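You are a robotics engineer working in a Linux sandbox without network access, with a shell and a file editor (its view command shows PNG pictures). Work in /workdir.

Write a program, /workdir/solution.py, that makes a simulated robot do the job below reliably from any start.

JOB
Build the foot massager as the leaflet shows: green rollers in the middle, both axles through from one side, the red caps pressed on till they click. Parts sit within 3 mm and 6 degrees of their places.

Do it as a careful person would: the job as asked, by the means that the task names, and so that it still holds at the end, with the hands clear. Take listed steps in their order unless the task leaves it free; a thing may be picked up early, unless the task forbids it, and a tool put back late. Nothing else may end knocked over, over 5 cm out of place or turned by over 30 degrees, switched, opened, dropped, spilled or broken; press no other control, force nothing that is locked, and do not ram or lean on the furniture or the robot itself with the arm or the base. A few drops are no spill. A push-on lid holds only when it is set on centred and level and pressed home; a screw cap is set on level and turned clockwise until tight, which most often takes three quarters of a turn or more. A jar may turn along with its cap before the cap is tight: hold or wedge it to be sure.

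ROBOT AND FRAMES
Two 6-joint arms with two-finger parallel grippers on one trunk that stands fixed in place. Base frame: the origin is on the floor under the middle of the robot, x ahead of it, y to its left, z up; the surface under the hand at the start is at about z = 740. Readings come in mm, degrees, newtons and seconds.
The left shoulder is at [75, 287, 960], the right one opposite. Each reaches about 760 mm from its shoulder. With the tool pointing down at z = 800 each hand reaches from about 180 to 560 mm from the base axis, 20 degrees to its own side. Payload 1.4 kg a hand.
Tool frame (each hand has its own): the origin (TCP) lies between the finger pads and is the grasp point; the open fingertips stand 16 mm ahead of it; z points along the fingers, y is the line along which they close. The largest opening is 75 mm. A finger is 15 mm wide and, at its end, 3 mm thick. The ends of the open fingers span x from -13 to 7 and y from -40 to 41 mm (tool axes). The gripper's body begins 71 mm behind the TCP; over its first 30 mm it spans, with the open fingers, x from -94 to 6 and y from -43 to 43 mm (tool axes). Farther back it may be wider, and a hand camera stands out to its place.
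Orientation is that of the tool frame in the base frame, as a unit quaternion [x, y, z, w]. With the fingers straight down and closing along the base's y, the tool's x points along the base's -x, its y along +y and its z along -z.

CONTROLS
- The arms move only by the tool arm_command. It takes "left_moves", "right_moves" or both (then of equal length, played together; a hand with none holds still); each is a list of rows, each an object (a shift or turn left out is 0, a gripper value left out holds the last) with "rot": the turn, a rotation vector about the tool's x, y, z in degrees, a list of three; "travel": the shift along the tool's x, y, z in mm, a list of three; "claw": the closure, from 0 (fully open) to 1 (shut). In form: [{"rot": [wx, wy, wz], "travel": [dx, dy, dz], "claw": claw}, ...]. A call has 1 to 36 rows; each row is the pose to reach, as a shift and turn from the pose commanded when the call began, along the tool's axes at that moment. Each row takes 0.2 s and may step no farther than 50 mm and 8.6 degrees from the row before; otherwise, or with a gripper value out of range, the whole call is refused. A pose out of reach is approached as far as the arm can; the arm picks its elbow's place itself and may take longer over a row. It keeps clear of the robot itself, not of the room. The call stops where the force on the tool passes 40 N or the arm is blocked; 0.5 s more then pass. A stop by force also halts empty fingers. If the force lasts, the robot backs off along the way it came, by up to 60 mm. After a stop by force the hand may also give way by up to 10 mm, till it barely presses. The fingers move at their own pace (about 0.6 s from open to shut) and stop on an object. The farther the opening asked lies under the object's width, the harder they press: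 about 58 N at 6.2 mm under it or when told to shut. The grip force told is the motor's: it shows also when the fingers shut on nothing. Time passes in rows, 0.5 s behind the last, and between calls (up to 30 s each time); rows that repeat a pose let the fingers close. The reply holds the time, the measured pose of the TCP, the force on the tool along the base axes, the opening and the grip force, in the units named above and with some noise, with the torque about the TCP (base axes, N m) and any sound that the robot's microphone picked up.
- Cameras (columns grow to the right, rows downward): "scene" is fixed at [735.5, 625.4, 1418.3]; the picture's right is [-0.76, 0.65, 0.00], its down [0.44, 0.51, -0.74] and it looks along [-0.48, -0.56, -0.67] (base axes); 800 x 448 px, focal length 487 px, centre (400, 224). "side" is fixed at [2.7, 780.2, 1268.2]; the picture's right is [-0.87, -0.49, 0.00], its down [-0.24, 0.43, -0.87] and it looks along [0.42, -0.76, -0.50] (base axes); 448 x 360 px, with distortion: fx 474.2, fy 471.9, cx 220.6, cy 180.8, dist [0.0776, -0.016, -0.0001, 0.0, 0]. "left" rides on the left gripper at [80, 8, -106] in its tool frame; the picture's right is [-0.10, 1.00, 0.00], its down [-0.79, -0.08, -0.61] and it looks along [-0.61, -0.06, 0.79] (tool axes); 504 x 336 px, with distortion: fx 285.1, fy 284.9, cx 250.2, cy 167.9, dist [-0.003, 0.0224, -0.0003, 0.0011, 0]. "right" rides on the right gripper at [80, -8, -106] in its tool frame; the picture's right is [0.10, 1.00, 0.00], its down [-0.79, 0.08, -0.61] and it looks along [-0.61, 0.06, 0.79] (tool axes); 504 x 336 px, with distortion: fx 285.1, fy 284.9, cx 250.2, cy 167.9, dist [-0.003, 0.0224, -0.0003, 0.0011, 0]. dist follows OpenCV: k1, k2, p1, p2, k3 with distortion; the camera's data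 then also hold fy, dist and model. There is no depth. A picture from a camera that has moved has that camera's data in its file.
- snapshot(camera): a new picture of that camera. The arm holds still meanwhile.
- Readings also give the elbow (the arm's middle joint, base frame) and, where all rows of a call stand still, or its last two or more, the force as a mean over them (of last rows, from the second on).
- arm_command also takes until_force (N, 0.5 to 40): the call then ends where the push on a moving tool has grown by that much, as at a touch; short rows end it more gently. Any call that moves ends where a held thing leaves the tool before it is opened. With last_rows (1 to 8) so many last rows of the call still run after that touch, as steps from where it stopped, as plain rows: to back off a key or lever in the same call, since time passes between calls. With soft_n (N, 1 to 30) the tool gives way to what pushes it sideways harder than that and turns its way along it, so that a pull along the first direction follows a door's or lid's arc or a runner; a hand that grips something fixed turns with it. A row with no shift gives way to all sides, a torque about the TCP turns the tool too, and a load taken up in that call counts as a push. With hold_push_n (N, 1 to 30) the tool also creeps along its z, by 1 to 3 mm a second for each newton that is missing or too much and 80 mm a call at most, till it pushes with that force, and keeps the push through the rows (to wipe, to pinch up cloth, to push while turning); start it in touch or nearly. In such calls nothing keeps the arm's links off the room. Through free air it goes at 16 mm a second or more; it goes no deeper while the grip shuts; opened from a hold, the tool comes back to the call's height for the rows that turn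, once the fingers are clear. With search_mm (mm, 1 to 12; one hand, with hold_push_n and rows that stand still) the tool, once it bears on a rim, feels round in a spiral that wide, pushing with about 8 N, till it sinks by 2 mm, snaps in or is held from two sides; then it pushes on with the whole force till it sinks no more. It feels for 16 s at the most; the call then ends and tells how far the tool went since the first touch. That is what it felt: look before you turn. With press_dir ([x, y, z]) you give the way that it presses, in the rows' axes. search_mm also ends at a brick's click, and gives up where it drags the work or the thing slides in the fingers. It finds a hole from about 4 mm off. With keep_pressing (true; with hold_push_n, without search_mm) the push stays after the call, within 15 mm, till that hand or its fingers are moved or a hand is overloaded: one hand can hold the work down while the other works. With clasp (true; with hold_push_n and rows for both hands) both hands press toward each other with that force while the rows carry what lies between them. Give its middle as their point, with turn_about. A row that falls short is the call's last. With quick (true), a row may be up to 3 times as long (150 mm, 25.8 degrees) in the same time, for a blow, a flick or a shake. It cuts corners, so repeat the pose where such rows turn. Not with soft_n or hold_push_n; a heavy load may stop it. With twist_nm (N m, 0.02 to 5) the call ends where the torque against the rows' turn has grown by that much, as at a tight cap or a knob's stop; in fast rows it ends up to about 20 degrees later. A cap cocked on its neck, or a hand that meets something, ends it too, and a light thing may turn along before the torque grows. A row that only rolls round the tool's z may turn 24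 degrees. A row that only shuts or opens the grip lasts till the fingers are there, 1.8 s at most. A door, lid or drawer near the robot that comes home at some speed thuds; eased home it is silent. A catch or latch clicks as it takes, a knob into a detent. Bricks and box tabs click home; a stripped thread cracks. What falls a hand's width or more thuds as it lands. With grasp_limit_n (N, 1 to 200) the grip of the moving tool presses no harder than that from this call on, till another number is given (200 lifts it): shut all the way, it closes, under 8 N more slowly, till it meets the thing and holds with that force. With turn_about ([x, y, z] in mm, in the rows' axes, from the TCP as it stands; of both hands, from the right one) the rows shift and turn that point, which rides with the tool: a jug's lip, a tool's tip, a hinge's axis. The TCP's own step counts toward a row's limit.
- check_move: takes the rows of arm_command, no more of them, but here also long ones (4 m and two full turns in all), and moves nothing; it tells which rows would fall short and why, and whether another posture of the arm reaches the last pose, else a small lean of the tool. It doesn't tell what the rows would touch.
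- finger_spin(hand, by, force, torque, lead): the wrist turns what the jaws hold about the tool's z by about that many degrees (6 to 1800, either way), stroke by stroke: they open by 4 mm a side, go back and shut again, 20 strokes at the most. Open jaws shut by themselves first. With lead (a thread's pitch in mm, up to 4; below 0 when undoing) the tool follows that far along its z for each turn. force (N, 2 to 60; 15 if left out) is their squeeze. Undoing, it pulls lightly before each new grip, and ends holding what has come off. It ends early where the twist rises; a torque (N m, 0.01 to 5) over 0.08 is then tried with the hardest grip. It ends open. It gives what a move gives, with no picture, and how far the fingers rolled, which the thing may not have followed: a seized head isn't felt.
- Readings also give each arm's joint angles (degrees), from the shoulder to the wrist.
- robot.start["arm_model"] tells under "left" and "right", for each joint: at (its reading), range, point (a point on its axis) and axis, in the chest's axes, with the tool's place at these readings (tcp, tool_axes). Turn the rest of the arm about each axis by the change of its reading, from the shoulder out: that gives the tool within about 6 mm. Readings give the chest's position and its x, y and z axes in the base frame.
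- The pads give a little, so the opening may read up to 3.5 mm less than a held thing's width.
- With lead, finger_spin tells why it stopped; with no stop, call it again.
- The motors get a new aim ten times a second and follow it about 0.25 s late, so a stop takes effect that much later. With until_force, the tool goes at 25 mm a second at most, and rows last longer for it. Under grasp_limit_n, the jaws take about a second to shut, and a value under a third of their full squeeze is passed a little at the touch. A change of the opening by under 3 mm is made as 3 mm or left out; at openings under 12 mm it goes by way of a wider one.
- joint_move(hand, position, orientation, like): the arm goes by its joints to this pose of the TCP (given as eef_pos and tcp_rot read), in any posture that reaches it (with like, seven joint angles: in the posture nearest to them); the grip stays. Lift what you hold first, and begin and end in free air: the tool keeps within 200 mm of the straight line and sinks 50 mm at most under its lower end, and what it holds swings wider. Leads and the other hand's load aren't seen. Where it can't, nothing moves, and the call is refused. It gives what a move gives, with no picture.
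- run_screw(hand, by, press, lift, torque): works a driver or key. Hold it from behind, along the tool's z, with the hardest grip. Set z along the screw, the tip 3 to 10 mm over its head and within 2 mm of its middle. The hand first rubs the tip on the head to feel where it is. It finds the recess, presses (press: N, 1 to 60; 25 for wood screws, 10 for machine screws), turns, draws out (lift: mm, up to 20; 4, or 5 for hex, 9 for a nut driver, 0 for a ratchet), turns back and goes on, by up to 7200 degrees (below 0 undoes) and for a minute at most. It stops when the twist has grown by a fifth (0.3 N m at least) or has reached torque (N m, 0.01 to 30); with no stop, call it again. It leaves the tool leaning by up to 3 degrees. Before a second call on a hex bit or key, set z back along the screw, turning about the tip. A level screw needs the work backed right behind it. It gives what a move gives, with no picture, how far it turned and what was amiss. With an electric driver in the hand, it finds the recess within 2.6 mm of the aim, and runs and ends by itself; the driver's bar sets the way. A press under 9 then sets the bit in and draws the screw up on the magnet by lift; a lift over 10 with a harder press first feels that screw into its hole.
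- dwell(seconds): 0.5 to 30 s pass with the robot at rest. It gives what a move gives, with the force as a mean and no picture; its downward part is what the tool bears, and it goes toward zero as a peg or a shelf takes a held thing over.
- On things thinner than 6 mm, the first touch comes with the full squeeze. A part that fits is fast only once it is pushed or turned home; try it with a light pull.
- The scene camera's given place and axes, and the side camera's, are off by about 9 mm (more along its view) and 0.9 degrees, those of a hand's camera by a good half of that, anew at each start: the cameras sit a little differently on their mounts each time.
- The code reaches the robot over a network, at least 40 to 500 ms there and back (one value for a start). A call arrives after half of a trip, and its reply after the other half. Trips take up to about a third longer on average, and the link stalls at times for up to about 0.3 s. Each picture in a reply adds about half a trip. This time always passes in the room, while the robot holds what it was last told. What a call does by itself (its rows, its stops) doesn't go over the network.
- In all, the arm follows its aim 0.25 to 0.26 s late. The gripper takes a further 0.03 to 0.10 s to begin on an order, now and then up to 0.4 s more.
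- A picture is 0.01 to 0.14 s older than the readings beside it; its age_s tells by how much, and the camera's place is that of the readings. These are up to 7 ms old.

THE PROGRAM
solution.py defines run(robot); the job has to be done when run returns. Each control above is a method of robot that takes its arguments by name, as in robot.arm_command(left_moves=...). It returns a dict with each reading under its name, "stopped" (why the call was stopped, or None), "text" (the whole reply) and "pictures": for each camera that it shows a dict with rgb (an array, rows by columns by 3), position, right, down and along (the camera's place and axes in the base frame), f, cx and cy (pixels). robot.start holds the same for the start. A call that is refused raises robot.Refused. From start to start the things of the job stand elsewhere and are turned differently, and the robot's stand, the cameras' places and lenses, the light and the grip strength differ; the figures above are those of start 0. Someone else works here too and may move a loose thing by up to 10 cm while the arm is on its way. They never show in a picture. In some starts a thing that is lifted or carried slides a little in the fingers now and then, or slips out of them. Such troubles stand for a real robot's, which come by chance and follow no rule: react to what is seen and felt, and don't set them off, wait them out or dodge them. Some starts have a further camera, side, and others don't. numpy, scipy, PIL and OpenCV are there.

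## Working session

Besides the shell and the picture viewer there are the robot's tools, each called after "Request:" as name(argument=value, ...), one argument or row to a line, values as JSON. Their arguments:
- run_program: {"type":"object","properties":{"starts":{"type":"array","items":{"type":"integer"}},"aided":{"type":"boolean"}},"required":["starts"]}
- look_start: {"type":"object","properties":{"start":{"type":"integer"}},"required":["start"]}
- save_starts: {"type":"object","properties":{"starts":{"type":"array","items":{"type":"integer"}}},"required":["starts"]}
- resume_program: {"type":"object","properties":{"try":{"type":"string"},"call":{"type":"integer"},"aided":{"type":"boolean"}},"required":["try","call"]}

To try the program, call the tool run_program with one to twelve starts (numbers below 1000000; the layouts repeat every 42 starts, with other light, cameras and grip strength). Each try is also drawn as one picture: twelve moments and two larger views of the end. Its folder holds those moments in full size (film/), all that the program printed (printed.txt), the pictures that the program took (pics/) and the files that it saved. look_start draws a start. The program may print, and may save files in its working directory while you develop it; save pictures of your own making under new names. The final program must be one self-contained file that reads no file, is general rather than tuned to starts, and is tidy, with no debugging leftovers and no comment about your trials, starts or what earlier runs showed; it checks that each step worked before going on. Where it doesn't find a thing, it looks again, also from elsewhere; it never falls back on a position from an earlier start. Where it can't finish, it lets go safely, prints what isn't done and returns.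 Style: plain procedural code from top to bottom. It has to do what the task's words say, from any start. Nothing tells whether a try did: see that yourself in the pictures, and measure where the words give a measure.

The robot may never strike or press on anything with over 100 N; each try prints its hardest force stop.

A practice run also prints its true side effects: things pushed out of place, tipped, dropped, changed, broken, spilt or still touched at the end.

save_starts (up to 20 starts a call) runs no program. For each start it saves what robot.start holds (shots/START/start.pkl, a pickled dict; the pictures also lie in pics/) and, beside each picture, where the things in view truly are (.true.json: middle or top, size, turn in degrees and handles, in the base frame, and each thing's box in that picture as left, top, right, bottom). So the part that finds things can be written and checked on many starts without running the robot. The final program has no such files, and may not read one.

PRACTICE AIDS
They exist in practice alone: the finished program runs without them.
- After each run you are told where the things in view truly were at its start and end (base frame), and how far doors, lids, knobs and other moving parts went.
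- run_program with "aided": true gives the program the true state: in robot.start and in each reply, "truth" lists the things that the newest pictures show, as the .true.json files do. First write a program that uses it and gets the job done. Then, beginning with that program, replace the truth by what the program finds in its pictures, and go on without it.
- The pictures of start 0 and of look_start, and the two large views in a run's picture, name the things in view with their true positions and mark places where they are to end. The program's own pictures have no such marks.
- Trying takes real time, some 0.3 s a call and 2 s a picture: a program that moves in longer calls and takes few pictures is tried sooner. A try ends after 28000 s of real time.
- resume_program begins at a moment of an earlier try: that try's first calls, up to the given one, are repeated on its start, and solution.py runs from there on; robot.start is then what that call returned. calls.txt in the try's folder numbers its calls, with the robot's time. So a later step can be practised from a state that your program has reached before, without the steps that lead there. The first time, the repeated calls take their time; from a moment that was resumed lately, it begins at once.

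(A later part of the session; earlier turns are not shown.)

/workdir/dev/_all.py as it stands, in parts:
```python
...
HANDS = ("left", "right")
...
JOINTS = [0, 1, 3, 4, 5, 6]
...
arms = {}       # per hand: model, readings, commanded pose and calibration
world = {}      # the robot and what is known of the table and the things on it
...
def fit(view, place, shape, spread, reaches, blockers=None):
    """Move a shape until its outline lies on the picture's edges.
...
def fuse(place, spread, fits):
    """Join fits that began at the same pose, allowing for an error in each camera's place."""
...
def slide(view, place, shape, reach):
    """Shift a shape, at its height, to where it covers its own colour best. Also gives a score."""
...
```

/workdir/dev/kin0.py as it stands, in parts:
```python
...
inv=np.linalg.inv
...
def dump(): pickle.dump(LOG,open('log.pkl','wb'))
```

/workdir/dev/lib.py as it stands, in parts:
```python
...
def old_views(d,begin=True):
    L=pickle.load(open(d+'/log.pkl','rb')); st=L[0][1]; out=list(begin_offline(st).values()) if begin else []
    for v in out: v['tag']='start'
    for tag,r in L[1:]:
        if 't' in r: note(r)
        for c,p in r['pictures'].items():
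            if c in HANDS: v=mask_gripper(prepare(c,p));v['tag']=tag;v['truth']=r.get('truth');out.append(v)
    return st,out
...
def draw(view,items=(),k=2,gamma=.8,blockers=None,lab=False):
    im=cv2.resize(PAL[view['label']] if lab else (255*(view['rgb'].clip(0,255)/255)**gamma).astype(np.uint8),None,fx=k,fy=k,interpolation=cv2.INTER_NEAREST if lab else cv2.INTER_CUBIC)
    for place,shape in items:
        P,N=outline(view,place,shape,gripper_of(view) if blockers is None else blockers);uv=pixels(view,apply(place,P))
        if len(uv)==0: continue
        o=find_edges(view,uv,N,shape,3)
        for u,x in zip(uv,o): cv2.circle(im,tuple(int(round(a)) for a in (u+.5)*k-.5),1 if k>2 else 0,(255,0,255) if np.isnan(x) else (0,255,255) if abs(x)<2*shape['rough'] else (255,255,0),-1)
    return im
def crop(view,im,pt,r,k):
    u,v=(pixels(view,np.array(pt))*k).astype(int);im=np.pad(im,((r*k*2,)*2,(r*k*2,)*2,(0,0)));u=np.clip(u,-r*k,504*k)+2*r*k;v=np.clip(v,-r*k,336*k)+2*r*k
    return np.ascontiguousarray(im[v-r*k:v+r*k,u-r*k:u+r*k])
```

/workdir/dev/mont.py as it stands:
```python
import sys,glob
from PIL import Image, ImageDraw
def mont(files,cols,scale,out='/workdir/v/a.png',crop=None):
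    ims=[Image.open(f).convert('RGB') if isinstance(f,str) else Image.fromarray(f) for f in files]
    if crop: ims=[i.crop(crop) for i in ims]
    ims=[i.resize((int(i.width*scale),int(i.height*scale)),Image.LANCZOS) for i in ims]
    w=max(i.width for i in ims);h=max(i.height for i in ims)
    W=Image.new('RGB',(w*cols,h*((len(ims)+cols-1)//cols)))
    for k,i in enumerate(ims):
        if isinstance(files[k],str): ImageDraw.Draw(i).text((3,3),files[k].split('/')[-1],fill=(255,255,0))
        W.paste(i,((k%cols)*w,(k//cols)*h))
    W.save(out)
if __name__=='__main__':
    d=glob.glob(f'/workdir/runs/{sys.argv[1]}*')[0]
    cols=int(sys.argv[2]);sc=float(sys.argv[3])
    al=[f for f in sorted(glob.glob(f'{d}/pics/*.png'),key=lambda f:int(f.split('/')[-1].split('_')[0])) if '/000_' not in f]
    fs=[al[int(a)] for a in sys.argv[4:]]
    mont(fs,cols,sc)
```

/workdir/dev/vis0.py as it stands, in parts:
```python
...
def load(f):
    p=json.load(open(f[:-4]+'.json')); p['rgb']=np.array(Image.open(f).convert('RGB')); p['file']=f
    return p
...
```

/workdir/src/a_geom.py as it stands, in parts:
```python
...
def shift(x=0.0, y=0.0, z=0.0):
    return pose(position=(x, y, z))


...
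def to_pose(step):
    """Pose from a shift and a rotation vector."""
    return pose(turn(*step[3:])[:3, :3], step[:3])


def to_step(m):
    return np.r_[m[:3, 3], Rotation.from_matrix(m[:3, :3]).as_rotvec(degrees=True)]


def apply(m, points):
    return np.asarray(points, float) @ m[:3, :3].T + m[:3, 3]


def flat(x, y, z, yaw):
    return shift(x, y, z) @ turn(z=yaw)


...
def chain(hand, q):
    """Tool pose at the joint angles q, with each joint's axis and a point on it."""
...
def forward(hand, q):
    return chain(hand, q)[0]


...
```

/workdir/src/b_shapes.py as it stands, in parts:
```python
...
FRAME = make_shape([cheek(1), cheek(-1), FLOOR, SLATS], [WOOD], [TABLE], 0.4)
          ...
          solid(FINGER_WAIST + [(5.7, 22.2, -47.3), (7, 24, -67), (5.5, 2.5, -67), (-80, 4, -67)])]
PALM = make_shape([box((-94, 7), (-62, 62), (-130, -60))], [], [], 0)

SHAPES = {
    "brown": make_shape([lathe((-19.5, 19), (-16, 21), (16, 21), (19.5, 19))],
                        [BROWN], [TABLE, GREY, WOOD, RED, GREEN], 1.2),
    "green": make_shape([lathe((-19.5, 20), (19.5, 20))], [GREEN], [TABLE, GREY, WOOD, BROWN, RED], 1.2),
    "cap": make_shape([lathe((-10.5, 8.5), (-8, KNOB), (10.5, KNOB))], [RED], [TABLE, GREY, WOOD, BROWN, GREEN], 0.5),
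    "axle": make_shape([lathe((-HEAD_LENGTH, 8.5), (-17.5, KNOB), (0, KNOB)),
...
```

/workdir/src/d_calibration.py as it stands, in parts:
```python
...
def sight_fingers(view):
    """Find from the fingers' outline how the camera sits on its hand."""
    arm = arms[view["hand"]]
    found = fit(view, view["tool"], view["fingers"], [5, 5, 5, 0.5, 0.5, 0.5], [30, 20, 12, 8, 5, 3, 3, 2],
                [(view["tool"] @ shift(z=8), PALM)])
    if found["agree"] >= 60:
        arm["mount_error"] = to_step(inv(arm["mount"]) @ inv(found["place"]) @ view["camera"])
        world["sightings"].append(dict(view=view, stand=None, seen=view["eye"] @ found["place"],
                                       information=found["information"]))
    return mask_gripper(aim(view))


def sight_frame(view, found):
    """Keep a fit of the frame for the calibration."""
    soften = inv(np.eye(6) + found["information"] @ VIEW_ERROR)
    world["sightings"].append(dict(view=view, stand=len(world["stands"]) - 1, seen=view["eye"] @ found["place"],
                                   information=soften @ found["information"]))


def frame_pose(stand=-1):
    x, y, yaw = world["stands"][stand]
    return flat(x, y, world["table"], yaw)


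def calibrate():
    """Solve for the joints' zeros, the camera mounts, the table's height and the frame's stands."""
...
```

View /workdir/v/a.png

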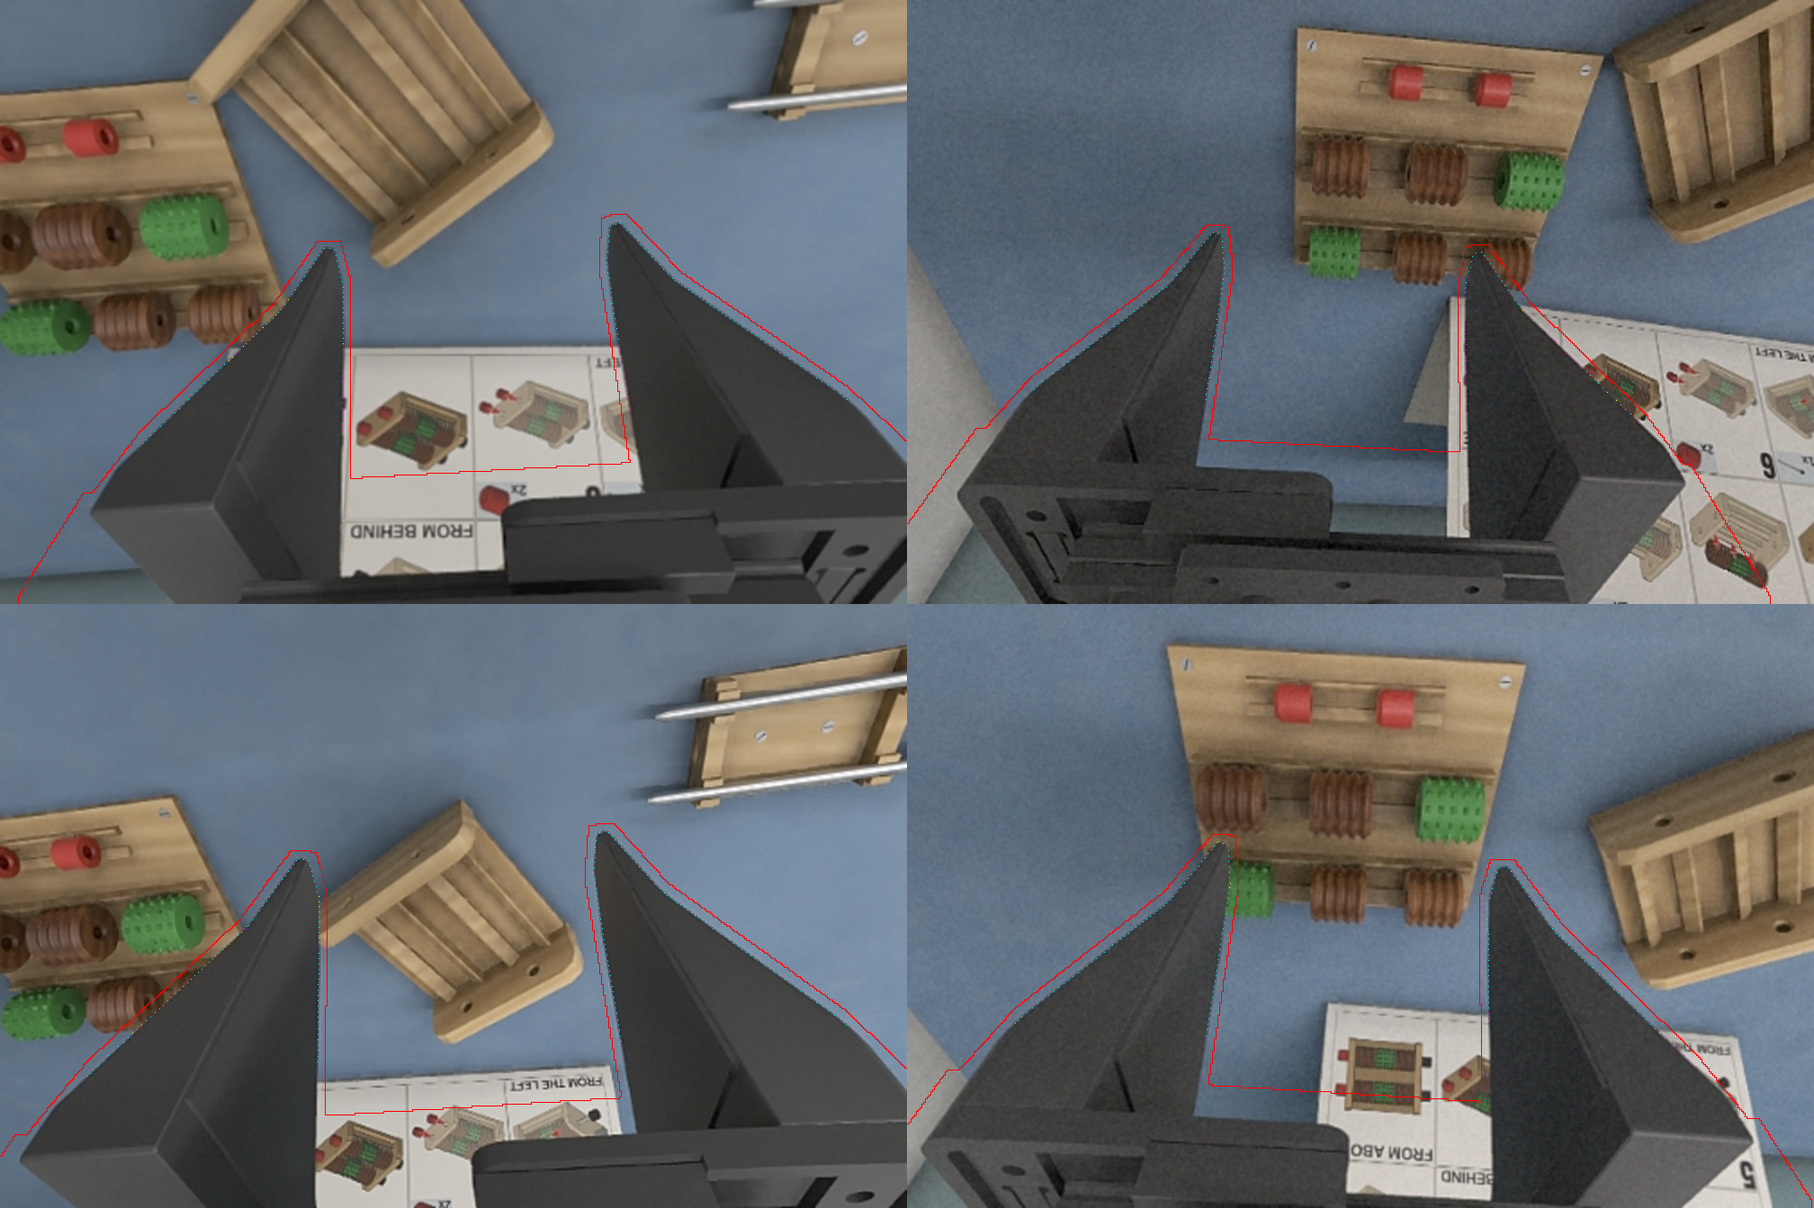

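```bash
cd /workdir; sed -i 's/(-130, -60))\]/(-130, -63))]/' src/b_shapes.py; sed -i 's/shift(z=8), PALM/shift(z=11), PALM/' src/d_calibration.py; cat > dev/t15.py <<'EOF'
from lib import *
for s in (33,18,25):
    st,V=old_views(f'/workdir/runs/007_start{s}')
    t=[t for t in st['truth'] if t['name']=='massager frame'][0]
    world['stands'].append(np.array([*t['centre'][:2],t['yaw']],float));world['views']=V
    t0=time.time();n=0
    for v in V:
        if v['tag']!='cal': continue
        p,sc=slide(v,frame_pose(),FRAME,60)
        f=fit(v,p,FRAME,[20,20,20,4,4,4],[10,8,6,4,3,2,2])
        if f['agree']>60: sight_frame(v,f);n+=1
        if n%30<8: calibrate()
    calibrate()
    print(s,n,time.time()-t0,t['centre'],t['yaw'],world['stands'],world['table'])
    for h in HANDS: print(arms[h]['zero'],arms[h]['mount_error'])
    print(np.array([x['misfit'] for x in world['sightings']]).round())
    print(np.std([to_step(inv(frame_pose())@x['view']['camera']@x['seen']) for x in world['sightings'][2:]],0))
_,V=old_views('/workdir/runs/008_start25',False)
pickle.dump((arms,V),open('v25.pkl','wb'))
T={(t['name'],tuple(t['centre'])):t for v in V for t in v['truth']}
ims=[]
for (name,c),t in T.items():
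    k={'ribbed roller':'brown','studded roller':'green','axle cap':'cap','steel axle':'axle'}.get(name)
    if not k: continue
    P=flat(*c,90) if k!='axle' else flat(*c,-90)@shift(-74)
    sp=[5,5,5,.01,5,5];F=[]
    for v in V:
        if v['tag']==('rack' if k=='axle' else 'tray'):
            f=fit(v,P,SHAPES[k],sp,[6,4,3,3]);f['v']=v
            if f['agree']>15: F.append(f)
    Q=fuse(P,sp,F);print(k,c,to_step(inv(P)@Q),[(f['agree'],round(f['share'],2)) for f in F])
    if k!='axle':
        for f in F[:4]: ims.append(crop(f['v'],draw(f['v'],[(Q,SHAPES[k])],3),Q[:3,3],42,3))
mont(ims,7,1)
EOF
cd dev; export OMP_NUM_THREADS=1; python3 t15.py
```

```text
33 60 2.7329699993133545 [376.0, 42.0, 767.0] 157.0 [array([361.65,  48.46, 158.24])] 738.9550963655824
[-1.39 -0.32  1.3   3.78  0.59  3.04] [-2.26  1.25 -2.79  0.27  0.39  0.38]
[ 2.16 -0.26  1.45 -0.81  1.6  -2.67] [ 4.5  -1.27 -1.23 -0.22 -0.15  0.23]
[ 1.  2.  7.  8.  9.  3.  3.  6.  7.  9.  7. 10. 11.  5. 14.  6. 11. 13. 10.  3.  6.  6. 11.  5. 14.  4.  3. 19. 12.  6.  8.  5. 12.  8. 15.  7.  7. 15.  6.  4. 28.  2.  4.  3.  6.  5.  4.  5.  5.
  5.  8.  9.  8. 23. 13.  3.  6.  4.  4.  4.  3.  1.]
[1.16 1.14 0.72 0.26 0.16 0.19]
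18 60 2.7911412715911865 [447.0, 35.0, 767.0] 31.0 [array([449.73,  46.14,  31.66])] 740.5827670224649
[-1.83  0.27 -0.02  1.19 -0.19 -2.84] [-1.48  1.22  9.    0.17  0.39  0.25]
[ 1.52  0.41 -0.75 -1.13  1.64  3.01] [-1.17 -0.39  1.2   0.27 -0.4  -0.18]
[ 0.  3.  9.  2.  4.  4.  2.  7.  6.  7. 10. 11.  8.  8.  5.  3. 10.  5.  8.  3.  2.  9.  5.  2. 10.  4.  7.  5. 18.  6.  4.  4.  8. 16.  1.  1.  2.  2.  1. 11. 17.  3.  3.  0.  0.  1.  2.  4.  4.
 20. 14. 16. 12. 17.  1.  1.  1.  1.  1.  2.  2.  2.]
[0.91 1.07 0.56 0.17 0.14 0.17]
25 60 2.752657413482666 [427.0, 30.0, 767.0] 95.0 [array([427.1 ,  20.39,  94.22])] 741.0460982652327
[ 1.11 -0.1   0.03 -1.62 -0.59 -1.57] [ 0.5   4.96  1.74  0.57 -0.5  -0.02]
[-0.87 -0.06  0.51  2.07  3.11 -0.28] [ 0.77  1.21 -2.98 -0.   -0.12 -0.34]
[ 2.  5.  7.  3.  3.  5.  3.  2.  3.  3.  4.  5.  7.  6.  6. 14. 18.  8.  4.  3.  3.  6. 20.  2.  6.  8.  9. 12. 12. 10.  1.  5. 10. 40.  1.  7. 16. 15. 10.  3.  4.  4.  3.  6.  2.  2. 12.  5. 19.
 13. 13. 10. 12.  4. 30.  6.  4.  3. 44.  3.  4. 13.]
[1.25 1.18 0.68 0.31 0.2  0.15]
brown (476.0, -220.0, 772.0) [-6.99  4.7  -9.24  0.    0.27 -0.66] [(40, 0.87)]
green (476.0, -360.0, 772.0) [ 0.03  4.88 -4.43  0.   -0.67 -0.65] [(20, 0.43)]
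brown (401.0, -290.0, 772.0) [-5.03  1.3  -6.78 -0.    0.53 -0.11] [(33, 0.87)]
brown (401.0, -360.0, 772.0) [0. 0. 0. 0. 0. 0.] []
green (401.0, -220.0, 772.0) [-6.91  4.21 -5.59 -0.    0.38 -0.97] [(51, 0.94)]
brown (476.0, -290.0, 772.0) [0. 0. 0. 0. 0. 0.] []
axle (303.0, 221.0, 760.0) [ 4.5   5.72 -2.04 -0.    0.04 -1.27] [(161, 0.91), (166, 0.74), (112, 0.82), (116, 0.81), (46, 0.39)]
axle (357.0, 221.0, 760.0) [ 1.49  5.94  1.48  0.    0.32 -1.15] [(54, 0.47), (82, 0.58), (116, 0.69), (118, 0.8), (99, 0.74)]
cap (341.0, -261.0, 761.0) [0. 0. 0. 0. 0. 0.] []
cap (341.0, -321.0, 761.0) [0. 0. 0. 0. 0. 0.] []
```

View /workdir/v/a.png

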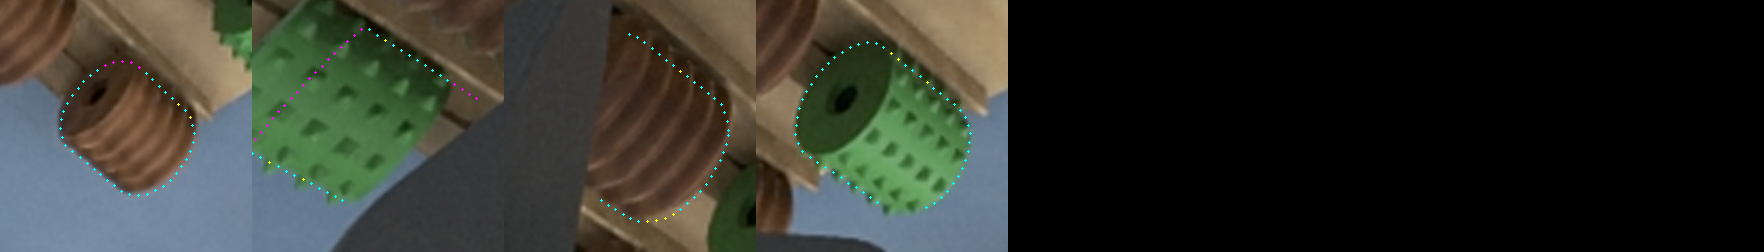

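```bash
cd /workdir/dev; export OMP_NUM_THREADS=1; cat > t16.py <<'EOF'
from lib import *
from scipy.optimize import least_squares
D=[]
for s in (33,18,25):
    d=f'/workdir/runs/007_start{s}'
    st,V=old_views(d)
    L=pickle.load(open(d+'/log.pkl','rb'));prev={};cur={};dirs=[]
    for tag,r in L:
        if 't' in r:
            prev=cur;cur={h:np.array(r[h+'_joint angles'])[JOINTS] for h in HANDS}
        if tag!='start':
            for c in r['pictures']:
                if c in HANDS: dirs.append(cur[c]-prev[c])
    for v,dd in zip(V[2:],dirs): v['dq']=dd
    t=[t for t in st['truth'] if t['name']=='massager frame'][0]
    world['stands'].append(np.array([*t['centre'][:2],t['yaw']],float));world['views']=V;n=0
    for v in V:
        if v['tag']!='cal': continue
        p,sc=slide(v,frame_pose(),FRAME,60)
        f=fit(v,p,FRAME,[20,20,20,4,4,4],[10,8,6,4,3,2,2])
        if f['agree']>60: sight_frame(v,f);n+=1;world['sightings'][-1]['raw']=f['information']
        if n%30<8: calibrate()
    calibrate()
    S=[dict(h=x['view']['hand'],q=x['view']['q'],dq=x['view']['dq'],seen=x['seen'],raw=x['raw']) for x in world['sightings'][2:]]
    D.append((s,t,pickle.loads(pickle.dumps(arms)),S))
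pickle.dump(D,open('sight.pkl','wb'))
EOF
python3 t16.py; cat > t17.py <<'EOF'
from lib import *
from scipy.optimize import least_squares
D=pickle.load(open('sight.pkl','rb'))
def torque(h,q):
    M,ax,pt=chain(h,q)
    ms=[(1.0,(pt[1]+pt[2])/2,2),(1.0,(pt[2]+pt[3])/2,3),(.4,pt[4],4),(.9,apply(M,[-35,0,-110]),6)]
    return np.array([sum(m*9.81e-3*np.cross(r-pt[i],[0,0,-1])@ax[i] for m,r,n in ms if i<n) for i in range(6)])
for s,t,A,S in D:
  arms.update(A)
  for h in HANDS:
    P=[p for p in S if p['h']==h];F=flat(*t['centre'][:2],740,t['yaw'])
    for p in P:
        p['tau']=torque(h,p['q']);I=p['raw'];p['W']=np.linalg.cholesky(inv(inv(I)*.3+np.diag(np.square([.4,.4,.4,.08,.08,.08])))).T
    def err(v,p,mode):
        d=v[:6]+('c' in mode)*v[12:18]*p['tau']+('b' in mode)*v[18:24]*np.clip(p['dq']*3,-1,1)+('s' in mode)*v[28:34]*np.tanh(p['tau']*10)
        return to_step(inv(F@flat(*v[24:28]))@forward(h,p['q']+d)@arms[h]['mount']@to_pose(v[6:12])@p['seen'])
    def res(v,mode,pf):
        return np.r_[np.concatenate([p['W']@err(v,p,mode) for p in P]),v[:6]*.2,(v[6:12]-arms[h]['mount_error'])*[1,1,1,4,4,4],v[12:24]*1,v[24:28]*[pf,pf,1,3],v[28:]*1]
    for mode,pf in (('',3),('',.05),('b',3),('bc',3),('bcs',3),('bcs',.05)):
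        r=least_squares(res,np.zeros(34),args=(mode,pf),loss='soft_l1',f_scale=2,max_nfev=8);v=r.x
        print(s,h[0],mode.ljust(3),round(r.cost),np.std([err(v,p,mode) for p in P],0),'off',v[:6],'F',v[24:28],*(('c',v[12:18]) if 'c' in mode else ()),*(('b',v[18:24]) if 'b' in mode else ()),*(('s',v[28:]) if 's' in mode else ()))
EOF
python3 t17.py
```

```text
33 l     967 [1.9  2.25 1.14 0.72 0.54 0.22] off [-1.55 -0.39  0.2   2.79  1.07  1.3 ] F [ 1.39 -0.21 -0.62 -0.03]
33 l     961 [1.9  2.25 1.14 0.71 0.55 0.22] off [-1.54 -0.41  0.23  2.77  1.07  1.28] F [ 1.45 -0.21 -0.6  -0.05]
33 l b   943 [1.89 1.96 1.03 0.69 0.65 0.18] off [-1.57 -0.4   0.48  2.29  0.99  0.91] F [ 0.45  0.05 -0.4  -0.17] b [-0.11 -0.21 -0.03 -0.04  0.24 -0.15]
33 l bc  2370 [2.07 4.38 1.3  0.66 0.8  0.19] off [-0.93 -0.03  0.14  0.32  0.53  0.36] F [ 0.    0.09 -0.04 -0.34] c [ 0.   -0.22  0.66  0.03 -0.02 -0.  ] b [-0.04 -0.02 -0.06  0.08  0.02 -0.02]
33 l bcs 2367 [1.92 4.24 1.28 0.65 0.8  0.19] off [-0.92 -0.03  0.14  0.31  0.53  0.35] F [ 0.    0.08 -0.04 -0.33] c [-0.   -0.21  0.63  0.02 -0.02 -0.  ] b [-0.05 -0.02 -0.07  0.08  0.02 -0.02] s [ 0.   -0.03  0.14  0.12 -0.08 -0.01]
33 l bcs 2367 [1.92 4.24 1.28 0.65 0.8  0.19] off [-0.92 -0.03  0.14  0.31  0.53  0.35] F [ 0.    0.08 -0.04 -0.33] c [-0.   -0.21  0.63  0.02 -0.02 -0.  ] b [-0.05 -0.02 -0.07  0.08  0.02 -0.02] s [-0.   -0.03  0.14  0.12 -0.08 -0.01]
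33 r     295 [1.45 1.01 0.6  0.24 0.11 0.2 ] off [ 0.44  0.22  0.29 -0.4   1.74 -1.63] F [ 0.15  0.43 -0.07 -0.32]
33 r     294 [1.45 1.01 0.6  0.24 0.12 0.2 ] off [ 0.44  0.22  0.3  -0.39  1.74 -1.6 ] F [ 0.19  0.51 -0.06 -0.34]
33 r b   194 [0.78 0.89 0.53 0.22 0.16 0.12] off [ 0.41  0.32  0.07 -0.33  1.73 -1.62] F [ 0.12  0.34 -0.06 -0.34] b [-0.16 -0.06 -0.03 -0.1   0.01 -0.1 ]
33 r bc  176 [0.77 0.59 0.51 0.21 0.19 0.12] off [ 0.35  0.15 -0.17 -0.37  1.66 -1.43] F [ 0.13  0.3  -0.06 -0.46] c [-0.    0.02  0.04  0.79 -0.22 -0.01] b [-0.16 -0.07 -0.02 -0.07 -0.01 -0.1 ]
33 r bcs 154 [0.76 0.46 0.59 0.17 0.19 0.12] off [ 0.37  0.11 -0.12 -0.14  1.58 -1.57] F [ 0.09  0.25 -0.1  -0.27] c [-0.    0.03  0.    0.23  0.03 -0.01] b [-0.16 -0.08 -0.02 -0.05 -0.02 -0.09] s [-0.    0.11 -0.12  0.22 -0.39 -0.14]
33 r bcs 154 [0.76 0.46 0.58 0.17 0.19 0.12] off [ 0.37  0.1  -0.12 -0.14  1.58 -1.56] F [ 0.12  0.31 -0.1  -0.28] c [-0.    0.04  0.    0.23  0.02 -0.01] b [-0.16 -0.08 -0.02 -0.05 -0.02 -0.09] s [-0.    0.1  -0.12  0.22 -0.39 -0.14]
18 l     278 [1.37 1.14 0.5  0.16 0.17 0.18] off [-0.61  0.84 -0.04  0.7  -0.24 -2.09] F [-0.69  2.26 -0.19 -0.75]
18 l     264 [1.34 1.13 0.49 0.16 0.18 0.18] off [-0.59  0.77  0.09  0.69 -0.25 -2.07] F [-1.14  2.75 -0.09 -0.77]
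18 l b   191 [1.01 0.96 0.47 0.14 0.19 0.11] off [-0.61  1.09 -0.42  0.91 -0.22 -2.23] F [-0.62  2.1  -0.11 -0.94] b [-0.19 -0.01  0.01 -0.04 -0.04 -0.07]
18 l bc  1912 [3.76 3.18 1.61 0.55 0.32 0.16] off [ 0.01  0.02 -0.   -0.02  0.08 -0.09] F [-0.01  0.    0.    0.08] c [ 0.    0.12 -0.02 -0.    0.    0.  ] b [-0.04 -0.02  0.02 -0.    0.01  0.02]
18 l bcs 1911 [3.76 3.18 1.61 0.55 0.32 0.16] off [ 0.01  0.02 -0.   -0.02  0.08 -0.09] F [-0.01  0.    0.    0.08] c [-0.    0.11 -0.02 -0.    0.    0.  ] b [-0.04 -0.02  0.02 -0.    0.01  0.02] s [ 0.    0.02 -0.   -0.    0.01  0.  ]
18 l bcs 1911 [3.76 3.18 1.61 0.55 0.32 0.16] off [ 0.01  0.02 -0.   -0.02  0.08 -0.09] F [-0.01  0.    0.    0.08] c [ 0.    0.11 -0.02 -0.    0.    0.  ] b [-0.04 -0.02  0.02 -0.    0.01  0.02] s [ 0.    0.02 -0.   -0.    0.01  0.  ]
18 r     270 [0.59 1.25 0.72 0.17 0.22 0.18] off [ 0.81  0.1   0.05 -1.03  1.64  4.26] F [ 3.7   0.53  1.39 -1.26]
18 r     239 [0.58 1.24 0.7  0.15 0.22 0.18] off [ 0.83  0.14 -0.02 -1.05  1.63  4.12] F [ 4.03  0.81  1.26 -1.13]
18 r b   304 [0.65 0.79 0.74 0.09 0.15 0.1 ] off [ 0.63  0.09  0.   -0.54  1.27  2.81] F [ 1.45  0.2   0.54 -0.23] b [-0.16  0.03  0.09  0.08 -0.01 -0.03]
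18 r bc  1514 [1.47 1.07 0.68 0.13 0.29 0.16] off [-0.44 -0.01 -0.01 -0.    0.29  0.36] F [0.02 0.02 0.01 0.3 ] c [ 0.    0.   -0.06  0.02 -0.02  0.  ] b [-0.08 -0.01  0.02  0.04 -0.02  0.01]
18 r bcs 1529 [1.44 1.11 0.64 0.16 0.28 0.16] off [-0.43 -0.01 -0.01 -0.01  0.26  0.37] F [0.03 0.02 0.01 0.3 ] c [ 0.    0.01 -0.06  0.02 -0.02  0.  ] b [-0.09 -0.01  0.02  0.04 -0.03  0.01] s [ 0.   -0.01 -0.01  0.07 -0.14  0.02]
18 r bcs 1529 [1.44 1.11 0.64 0.16 0.28 0.16] off [-0.43 -0.01 -0.01 -0.01  0.26  0.37] F [0.03 0.02 0.01 0.3 ] c [ 0.    0.01 -0.06  0.02 -0.02  0.  ] b [-0.09 -0.01  0.02  0.04 -0.03  0.01] s [-0.   -0.01 -0.01  0.07 -0.14  0.02]
25 l     232 [0.75 1.09 0.5  0.19 0.25 0.16] off [-0.05  0.   -0.04 -1.31 -0.63 -1.65] F [-1.42 -3.19  2.18  0.24]
25 l     204 [0.81 1.08 0.46 0.19 0.21 0.16] off [ 0.22  0.11 -0.07 -1.55 -0.64 -1.59] F [-4.26 -3.    0.72  0.  ]
25 l b   177 [0.55 0.89 0.47 0.18 0.26 0.1 ] off [-0.01  0.02 -0.25 -1.12 -0.62 -1.65] F [-1.36 -2.98  3.27  0.24] b [-0.15 -0.03 -0.05 -0.06 -0.05 -0.03]
25 l bc  172 [0.49 0.66 0.39 0.23 0.41 0.11] off [ 0.04 -0.29 -0.18 -0.95 -0.7  -1.15] F [-0.3  -0.25  0.18  0.53] c [-0.    0.04 -0.01  0.84  0.37  0.03] b [-0.16 -0.02 -0.03 -0.03 -0.09 -0.04]
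25 l bcs 140 [0.45 0.49 0.44 0.21 0.38 0.1 ] off [ 0.07 -0.27 -0.09 -1.06 -0.66 -1.32] F [-0.26 -0.24  0.21  0.32] c [-0.    0.05  0.02  0.15  0.05  0.02] b [-0.15 -0.02 -0.03 -0.03 -0.07 -0.03] s [ 0.   -0.27 -0.08  0.21  0.19  0.23]
25 l bcs 140 [0.45 0.49 0.43 0.21 0.38 0.1 ] off [ 0.07 -0.26 -0.09 -1.06 -0.66 -1.32] F [-0.3  -0.28  0.2   0.32] c [0.   0.05 0.02 0.15 0.05 0.02] b [-0.15 -0.02 -0.03 -0.03 -0.07 -0.03] s [ 0.   -0.26 -0.09  0.21  0.19  0.23]
25 r     363 [1.66 1.22 0.81 0.45 0.3  0.13] off [ 0.05  0.31 -0.44  1.88  3.36 -0.71] F [-0.73  0.89 -0.67  0.45]
25 r     354 [1.65 1.21 0.8  0.45 0.29 0.13] off [ 0.04  0.16 -0.22  1.82  3.33 -0.61] F [-1.01  1.21 -0.56  0.38]
25 r b   281 [1.45 1.05 0.76 0.44 0.27 0.08] off [ 0.08  0.31 -0.33  1.94  3.4  -0.64] F [-0.59  0.73 -0.67  0.28] b [-0.15 -0.01  0.05 -0.06  0.08 -0.08]
25 r bc  593 [1.43 1.38 1.06 0.57 0.23 0.09] off [-0.46 -0.1   0.05  0.56  1.97 -0.41] F [ 0.02  0.1  -0.11 -0.23] c [ 0.   -0.08  0.32  0.18 -0.17 -0.  ] b [-0.17 -0.01  0.01  0.09 -0.08 -0.1 ]
25 r bcs 447 [1.17 1.18 0.82 0.56 0.21 0.08] off [-0.27 -0.12  0.04  0.69  2.01 -0.38] F [-0.04  0.11 -0.15 -0.02] c [ 0.   -0.03  0.19  0.09 -0.08 -0.  ] b [-0.16 -0.03  0.01  0.09 -0.12 -0.09] s [ 0.   -0.12  0.04  0.36 -0.77 -0.03]
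25 r bcs 447 [1.17 1.18 0.82 0.56 0.21 0.08] off [-0.27 -0.12  0.04  0.69  2.01 -0.38] F [-0.04  0.11 -0.15 -0.02] c [-0.   -0.03  0.19  0.09 -0.08 -0.  ] b [-0.16 -0.03  0.01  0.09 -0.12 -0.09] s [-0.   -0.12  0.04  0.36 -0.77 -0.03]
```

```bash
cd /workdir/dev; export OMP_NUM_THREADS=1; cat > t17.py <<'EOF'
from lib import *
D=pickle.load(open('sight.pkl','rb'))
def torque(h,q):
    M,ax,pt=chain(h,q)
    ms=[(1.0,(pt[1]+pt[2])/2,2),(1.0,(pt[2]+pt[3])/2,3),(.4,pt[4],4),(.9,apply(M,[-35,0,-110]),6)]
    return np.array([sum(m*9.81e-3*np.cross(r-pt[i],[0,0,-1])@ax[i] for m,r,n in ms if i<n) for i in range(6)])
for s,t,A,S in D:
  arms.update(A)
  for h in HANDS:
    P=[p for p in S if p['h']==h];F=flat(*t['centre'][:2],740,t['yaw'])
    for p in P:
        p['tau']=torque(h,p['q']);I=p['raw'];p['W']=np.linalg.cholesky(inv(inv(I)*.3+np.diag(np.square([.4,.4,.4,.08,.08,.08])))).T
    def err(v,p,mode):
        d=v[:6]+('c' in mode)*v[12:18]*p['tau']+('b' in mode)*v[18:24]*np.clip(p['dq']*3,-1,1)+('s' in mode)*v[28:34]*np.tanh(p['tau']*10)+('g' in mode)*v[34:40]*(p['q']-P[0]['q'])/50
        return to_step(inv(F@flat(*v[24:28]))@forward(h,p['q']+d)@arms[h]['mount']@to_pose(v[6:12])@p['seen'])
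    def res(v,mode,pf):
        return np.r_[np.concatenate([p['W']@err(v,p,mode) for p in P]),v[:6]*.2,(v[6:12]-arms[h]['mount_error'])*[1,1,1,4,4,4],v[12:24]*1,v[24:28]*[pf,pf,1,3],v[28:]*1]
    for mode,pf in (('',3),('',.05),('b',3),('bc',3),('bs',3),('bg',3),('bcs',3),('bcs',.05),('bcsg',3)):
        v=np.zeros(40);v[:6]=arms[h]['zero'];v[6:12]=arms[h]['mount_error']
        for it in range(3):
            r=res(v,mode,pf);Jc=np.array([(res(v+e*.01,mode,pf)-r)/.01 for e in np.eye(40)]).T;d=np.zeros(40)
            for k in range(6):
                w=np.ones(len(r)) if k==0 else 1/np.sqrt(1+((r+Jc@d)/3)**2);w[6*len(P):]=1
                d=np.linalg.lstsq(Jc*w[:,None],-r*w,rcond=None)[0]
            v+=d
        r=res(v,mode,pf)
        print(s,h[0],mode.ljust(4),round((9*np.log(1+(r/3)**2)).sum()),np.std([err(v,p,mode) for p in P],0),'off',v[:6],'F',v[24:28],*(('c',v[13:17]) if 'c' in mode else ()),*(('b',v[18:24]) if 'b' in mode else ()),*(('s',v[29:34]) if 's' in mode else ()),*(('g',v[34:]) if 'g' in mode else ()))
EOF
python3 t17.py
```

```text
33 l      1059 [2.12 2.06 1.4  0.45 0.28 0.17] off [-2.08  1.21 -1.11  3.96  0.47  3.09] F [ 3.92 -0.88 -3.55  1.78]
33 l      465 [0.99 1.2  0.74 0.2  0.22 0.17] off [-0.63 -0.2   1.39  3.73  0.6   2.64] F [18.68  4.28 -0.73  0.02]
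33 l b    790 [1.86 1.54 1.18 0.39 0.26 0.08] off [-1.99  2.16 -2.66  4.8   0.49  2.7 ] F [ 3.49 -0.82 -3.41  1.36] b [-0.19 -0.16  0.11 -0.13  0.15 -0.09]
33 l bc   519 [0.89 1.51 0.64 0.37 0.32 0.13] off [-1.94  5.31 -4.22  5.12  0.51  2.26] F [ 2.09 -0.49 -4.27  0.81] c [-0.25  0.13  0.66 -3.01] b [-0.19 -0.02  0.1  -0.07  0.01 -0.04]
33 l bs   640 [1.18 1.72 1.25 0.43 0.29 0.1 ] off [-1.92  2.34 -2.62  4.79  0.53  2.3 ] F [ 3.05 -0.76 -2.75  0.87] b [-0.17 -0.17  0.07 -0.07 -0.01 -0.07] s [ 0.09 -0.1   0.25 -0.53  0.82]
33 l bg   385 [0.77 1.   0.61 0.32 0.35 0.1 ] off [-1.8   3.97 -4.24  5.79  0.11  2.34] F [ 1.38 -0.27 -1.92  0.92] b [-0.17 -0.05  0.05 -0.03 -0.01 -0.06] g [-0.78 -1.01  0.39 -0.37  1.49  0.02]
33 l bcs  501 [0.91 1.58 0.61 0.38 0.35 0.11] off [-1.94  5.37 -3.92  5.16  0.54  2.19] F [ 1.98 -0.47 -4.12  0.7 ] c [-0.26  0.08  0.21 -2.04] b [-0.19 -0.03  0.09 -0.08 -0.01 -0.04] s [ 0.21 -0.16  0.11 -0.26  1.09]
33 l bcs  196 [0.54 0.68 0.45 0.2  0.21 0.07] off [-0.63 -0.4   0.57  3.91  0.6   2.66] F [17.4   4.72 -0.88  0.02] c [ 0.06  0.07 -0.12 -1.43] b [-0.17 -0.08  0.01 -0.01 -0.02 -0.04] s [-0.02  0.02  0.14  0.14  0.76]
33 l bcsg 359 [0.63 0.92 0.58 0.3  0.34 0.12] off [-1.71  3.92 -5.49  5.67  0.21  2.35] F [ 1.26 -0.23 -1.98  0.94] c [-0.04  0.4  -1.42 -0.85] b [-0.16 -0.06  0.03 -0.01 -0.01 -0.06] s [ 0.16 -0.22  0.22  0.12 -1.11] g [-1.04 -0.68  0.48 -0.48  1.23  0.03]
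33 r      448 [1.28 0.96 0.64 0.18 0.11 0.19] off [ 0.41  0.38  0.77 -1.03  1.86 -4.12] F [ 0.18  0.79 -0.59  0.79]
33 r      423 [1.17 0.95 0.68 0.17 0.14 0.19] off [-0.4  -0.01  1.17 -0.89  1.83 -4.11] F [-5.19  5.27  0.21  0.02]
33 r b    262 [0.57 0.84 0.58 0.16 0.1  0.12] off [ 0.45  0.65  0.3  -0.78  1.89 -3.97] F [ 0.13  0.6  -0.58  0.67] b [-0.16 -0.06 -0.02 -0.07  0.01 -0.08]
33 r bc   204 [0.53 0.61 0.6  0.1  0.11 0.12] off [ 0.41  0.19 -2.33 -0.4   1.88 -4.12] F [ 0.01  0.35 -0.62  0.84] c [ 0.06  0.45  1.32 -0.54] b [-0.16 -0.07 -0.01 -0.01 -0.02 -0.08]
33 r bs   201 [0.52 0.59 0.61 0.1  0.1  0.11] off [ 0.4   0.84 -0.16 -0.52  1.83 -4.12] F [-0.03  0.24 -1.04  0.85] b [-0.16 -0.07 -0.02 -0.04  0.   -0.08] s [ 0.03 -0.01  0.24 -0.18 -0.62]
33 r bg   212 [0.51 0.63 0.62 0.11 0.11 0.1 ] off [ 0.56  0.98 -0.89  0.36  1.9  -3.81] F [-0.01  0.13  1.11  0.4 ] b [-0.17 -0.06 -0.01 -0.02 -0.01 -0.03] g [-0.52 -0.06 -0.08 -0.8  -0.04 -0.09]
33 r bcs  195 [0.51 0.55 0.6  0.1  0.11 0.11] off [ 0.4   0.25 -2.09 -0.45  1.82 -4.11] F [ 0.    0.32 -0.9   0.85] c [0.06 0.44 0.23 0.42] b [-0.16 -0.08 -0.01 -0.02  0.   -0.08] s [ 0.01 -0.08  0.17 -0.24 -0.57]
33 r bcs  182 [0.48 0.58 0.58 0.11 0.13 0.11] off [-0.58 -0.81 -0.86 -0.54  1.84 -4.22] F [-6.84  5.1  -0.02  0.02] c [0.11 0.31 0.22 0.47] b [-0.16 -0.08 -0.01 -0.02  0.01 -0.08] s [-0.03 -0.03  0.19 -0.12 -0.68]
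33 r bcsg 156 [0.47 0.47 0.54 0.11 0.11 0.07] off [ 0.55 -1.37 -1.35  0.    1.89 -3.93] F [-0.05  0.06  0.11  0.57] c [ 0.26  0.18 -0.3   0.34] b [-0.15 -0.07 -0.   -0.02  0.01 -0.03] s [-0.05 -0.05  0.24 -0.07 -1.75] g [-0.69 -0.66  0.29 -0.11 -0.24 -0.12]
18 l      433 [1.21 1.05 0.53 0.18 0.14 0.18] off [-0.55  0.77 -0.45  0.99 -0.22 -2.73] F [-0.47  1.19 -2.31 -0.54]
18 l      392 [1.13 0.95 0.53 0.16 0.15 0.18] off [-1.17  0.35 -0.12  1.23 -0.22 -2.84] F [ 3.08  5.64 -0.16 -0.02]
18 l b    291 [0.78 0.91 0.48 0.18 0.13 0.1 ] off [-0.56  0.96 -0.83  1.22 -0.25 -2.62] F [-0.45  1.11 -1.14 -0.43] b [-0.16 -0.01  0.02 -0.07 -0.03 -0.06]
18 l bc   224 [0.62 0.71 0.48 0.18 0.12 0.1 ] off [-0.56  1.37 -3.79  1.38 -0.28 -2.37] F [-0.3   0.7  -1.04 -0.18] c [-0.02  0.58  0.5  -0.87] b [-0.17  0.02  0.05 -0.02 -0.06 -0.05]
18 l bs   231 [0.66 0.68 0.47 0.18 0.13 0.1 ] off [-0.56  0.89 -0.7   1.03 -0.26 -2.31] F [-0.41  0.94 -1.3  -0.12] b [-0.17  0.01  0.05 -0.03 -0.06 -0.05] s [ 0.04 -0.03  0.21 -0.14 -0.07]
18 l bg   238 [0.68 0.71 0.43 0.21 0.12 0.11] off [-0.54  1.42 -1.82  2.09 -0.41 -2.52] F [-0.18  0.49  0.47 -0.32] b [-0.16 -0.02 -0.01 -0.02 -0.06 -0.05] g [-0.23 -0.06  0.11 -0.51  0.3   0.01]
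18 l bcs  222 [0.62 0.7  0.48 0.18 0.12 0.1 ] off [-0.56  1.32 -3.51  1.3  -0.27 -2.35] F [-0.3   0.7  -1.16 -0.16] c [-0.03  0.56  0.09 -0.75] b [-0.17  0.03  0.06 -0.02 -0.06 -0.05] s [ 0.05 -0.14  0.11 -0.02 -0.07]
18 l bcs  195 [0.56 0.62 0.45 0.19 0.12 0.1 ] off [-0.69 -0.11 -1.52  1.33 -0.28 -2.33] F [-0.66  4.11  0.85 -0.01] c [ 0.04  0.28  0.36 -0.32] b [-0.16  0.02  0.05 -0.01 -0.06 -0.05] s [-0.   -0.06  0.11  0.05  0.01]
18 l bcsg 209 [0.59 0.62 0.46 0.2  0.11 0.11] off [-0.52 -0.13 -2.1   1.46 -0.37 -2.33] F [-0.2   0.47 -0.52 -0.14] c [ 0.17  0.17  0.27 -0.29] b [-0.16  0.03  0.05 -0.01 -0.06 -0.05] s [-0.01 -0.08  0.15  0.04 -0.31] g [-0.27 -0.51  0.45  0.28  0.22  0.  ]
18 r      407 [0.53 1.24 0.84 0.12 0.19 0.17] off [ 0.94 -0.23 -0.09 -0.33  1.72  4.41] F [ 1.72  0.43  4.24 -1.11]
18 r      288 [0.57 1.19 0.52 0.1  0.15 0.16] off [ 0.76  0.84 -1.03 -1.16  1.63  2.96] F [ 8.74  0.75 -0.27 -0.  ]
18 r b    317 [0.44 0.9  0.84 0.1  0.19 0.11] off [ 0.87 -0.27  0.07 -0.52  1.71  4.34] F [ 1.72  0.42  3.82 -1.05] b [-0.18 -0.04 -0.03 -0.   -0.07 -0.02]
18 r bc   244 [0.43 0.8  0.47 0.1  0.14 0.11] off [ 0.92 -3.58  2.51 -1.2   1.89  4.19] F [ 1.18  0.31  3.77 -0.89] c [ 0.22 -0.27  0.62  2.25] b [-0.17 -0.05 -0.03 -0.01 -0.04 -0.03]
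18 r bs   309 [0.47 0.85 0.89 0.11 0.17 0.11] off [ 0.91 -0.46  0.22 -0.72  1.92  4.27] F [ 1.64  0.39  3.61 -0.96] b [-0.18 -0.05 -0.05 -0.02 -0.07 -0.02] s [-0.02  0.01  0.11  0.31 -0.19]
18 r bg   249 [0.44 0.78 0.53 0.11 0.16 0.1 ] off [ 0.93 -1.56  1.52 -1.3   1.8   4.11] F [ 1.08  0.29  3.45 -0.89] b [-0.17 -0.04 -0.03 -0.01 -0.02 -0.03] g [-0.    0.16 -0.67 -0.38 -1.31 -0.05]
18 r bcs  244 [0.44 0.8  0.47 0.1  0.14 0.11] off [ 0.92 -3.51  2.46 -1.29  1.92  4.17] F [ 1.16  0.3   3.69 -0.86] c [ 0.22 -0.26  0.4   1.54] b [-0.17 -0.05 -0.04 -0.01 -0.05 -0.04] s [-0.14  0.1   0.09  0.17 -0.17]
18 r bcs  176 [0.44 0.73 0.47 0.07 0.12 0.1 ] off [ 0.94 -0.81 -1.59 -1.26  1.76  3.24] F [ 7.19  2.33  0.14 -0.01] c [0.11 0.26 0.57 0.81] b [-0.16 -0.02  0.01  0.03 -0.03 -0.04] s [-0.03 -0.06 -0.04  0.03 -0.31]
18 r bcsg 235 [0.42 0.77 0.45 0.11 0.16 0.1 ] off [ 0.94 -4.61  2.33 -1.74  1.85  4.1 ] F [ 1.03  0.28  3.18 -0.87] c [ 0.33 -0.13  0.59  0.73] b [-0.16 -0.06 -0.07 -0.03 -0.02 -0.04] s [-0.18  0.09  0.01  0.04 -0.47] g [-0.1  -0.76 -0.49  0.02 -0.97 -0.06]
25 l      461 [0.7  1.17 0.59 0.21 0.27 0.16] off [ 0.12 -0.1   0.09 -1.18 -0.59 -1.68] F [-1.15 -1.29  2.41  0.11]
25 l      391 [0.8  1.13 0.48 0.19 0.2  0.16] off [ 0.16  0.11 -0.07 -1.56 -0.6  -1.66] F [-3.83 -3.59  0.41  0.  ]
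25 l b    360 [0.5  0.97 0.55 0.2  0.28 0.1 ] off [ 0.14 -0.07 -0.02 -1.12 -0.59 -1.67] F [-1.15 -1.29  2.83  0.12] b [-0.14 -0.03 -0.06 -0.06 -0.06 -0.04]
25 l bc   212 [0.44 0.49 0.54 0.14 0.21 0.1 ] off [ 0.17 -2.16 -3.28 -1.01 -0.55 -1.81] F [-0.71 -0.83  3.37 -0.08] c [0.16 0.77 1.04 1.25] b [-0.15 -0.02 -0.03  0.   -0.07 -0.02]
25 l bs   256 [0.4  0.47 0.66 0.21 0.25 0.09] off [ 0.19 -0.05 -0.19 -1.08 -0.51 -1.86] F [-1.09 -1.26  1.55 -0.1 ] b [-0.15 -0.01 -0.04 -0.04 -0.06 -0.03] s [-0.   -0.01  0.25  0.14  0.4 ]
25 l bg   236 [0.48 0.67 0.52 0.11 0.21 0.12] off [ 0.08 -1.04  0.11 -0.28 -0.52 -1.72] F [-0.37 -0.41  4.25  0.1 ] b [-0.14 -0.04 -0.03  0.02 -0.07 -0.04] g [ 0.35 -0.18 -0.96 -1.67 -0.28  0.07]
25 l bcs  199 [0.43 0.46 0.52 0.16 0.21 0.09] off [ 0.2  -2.02 -2.55 -1.28 -0.49 -1.85] F [-0.69 -0.81  2.76 -0.14] c [ 0.15  0.7  -0.06  0.32] b [-0.14 -0.03 -0.04 -0.02 -0.07 -0.02] s [-0.08 -0.1   0.2   0.14  0.15]
25 l bcs  150 [0.38 0.4  0.48 0.16 0.16 0.1 ] off [ 0.02 -0.29 -4.89 -1.38 -0.43 -1.85] F [-2.41 -5.42  0.55 -0.  ] c [ 0.06  1.02 -0.26 -0.6 ] b [-0.14 -0.02 -0.04 -0.02 -0.06 -0.02] s [-0.01 -0.2   0.2   0.06 -0.06]
25 l bcsg 156 [0.41 0.37 0.45 0.14 0.18 0.11] off [ 0.14 -1.84 -3.65 -1.71 -0.37 -1.79] F [-0.32 -0.38  1.83 -0.11] c [ 0.07  1.1   0.52 -0.39] b [-0.14 -0.01  0.    0.01 -0.06 -0.03] s [-0.07 -0.15  0.08  0.06  0.91] g [ 0.56 -0.05 -0.64 -0.24 -0.09  0.02]
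25 r      620 [1.72 1.21 0.81 0.37 0.22 0.14] off [ 0.04  0.95 -0.75  1.8   3.23 -1.09] F [-0.89  1.03 -1.49  0.8 ]
25 r      490 [1.5  1.12 0.74 0.28 0.18 0.14] off [-0.08 -0.19  0.97  2.    3.3  -0.15] F [-6.97  7.02  0.72  0.  ]
25 r b    444 [1.43 1.04 0.72 0.35 0.2  0.08] off [-0.06  1.26 -0.71  1.74  3.22 -0.59] F [-0.78  0.99 -2.44  0.26] b [-0.17 -0.03  0.07 -0.05  0.05 -0.07]
25 r bc   393 [1.3  0.92 0.64 0.34 0.21 0.08] off [-0.09  2.24 -7.54  2.06  3.09 -0.72] F [-0.63  0.76 -2.68  0.4 ] c [-0.07  1.39  0.13 -1.64] b [-0.15 -0.02  0.05 -0.01  0.04 -0.07]
25 r bs   412 [1.26 0.95 0.71 0.38 0.21 0.08] off [-0.09  1.09 -0.43  1.42  2.98 -0.65] F [-0.76  0.94 -2.65  0.33] b [-0.15 -0.03  0.06 -0.02  0.03 -0.07] s [ 0.04 -0.02  0.25 -0.43 -0.22]
25 r bg   363 [1.2  0.93 0.68 0.3  0.25 0.08] off [-0.18  2.69 -3.82  3.98  3.17 -0.45] F [-0.46  0.58 -1.16  0.17] b [-0.14 -0.02  0.05  0.    0.03 -0.07] g [-0.56 -0.28  0.27 -1.65  0.39 -0.01]
25 r bcs  388 [1.26 0.93 0.64 0.35 0.21 0.08] off [-0.1   2.18 -6.73  1.99  2.98 -0.67] F [-0.6   0.73 -2.7   0.35] c [-0.07  1.28 -0.22 -0.47] b [-0.15 -0.02  0.05 -0.01  0.03 -0.07] s [ 0.09 -0.27  0.11 -0.35 -0.11]
25 r bcs  323 [1.18 0.94 0.64 0.28 0.19 0.07] off [-0.08 -0.04 -2.03  1.95  3.2  -0.22] F [-5.33  5.46  0.03  0.  ] c [0.03 0.56 0.08 0.12] b [-0.15 -0.03  0.04  0.01  0.01 -0.06] s [-0.   -0.08  0.13 -0.1   0.12]
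25 r bcsg 351 [1.16 0.92 0.66 0.3  0.23 0.07] off [-0.2   4.15 -7.65  3.69  3.04 -0.41] F [-0.43  0.54 -1.38  0.17] c [-0.17  0.99 -0.29 -0.36] b [-0.14 -0.02  0.05  0.01  0.02 -0.07] s [ 0.17 -0.31  0.06 -0.12 -0.74] g [-0.65  0.67  0.47 -0.97 -0.11 -0.01]
```

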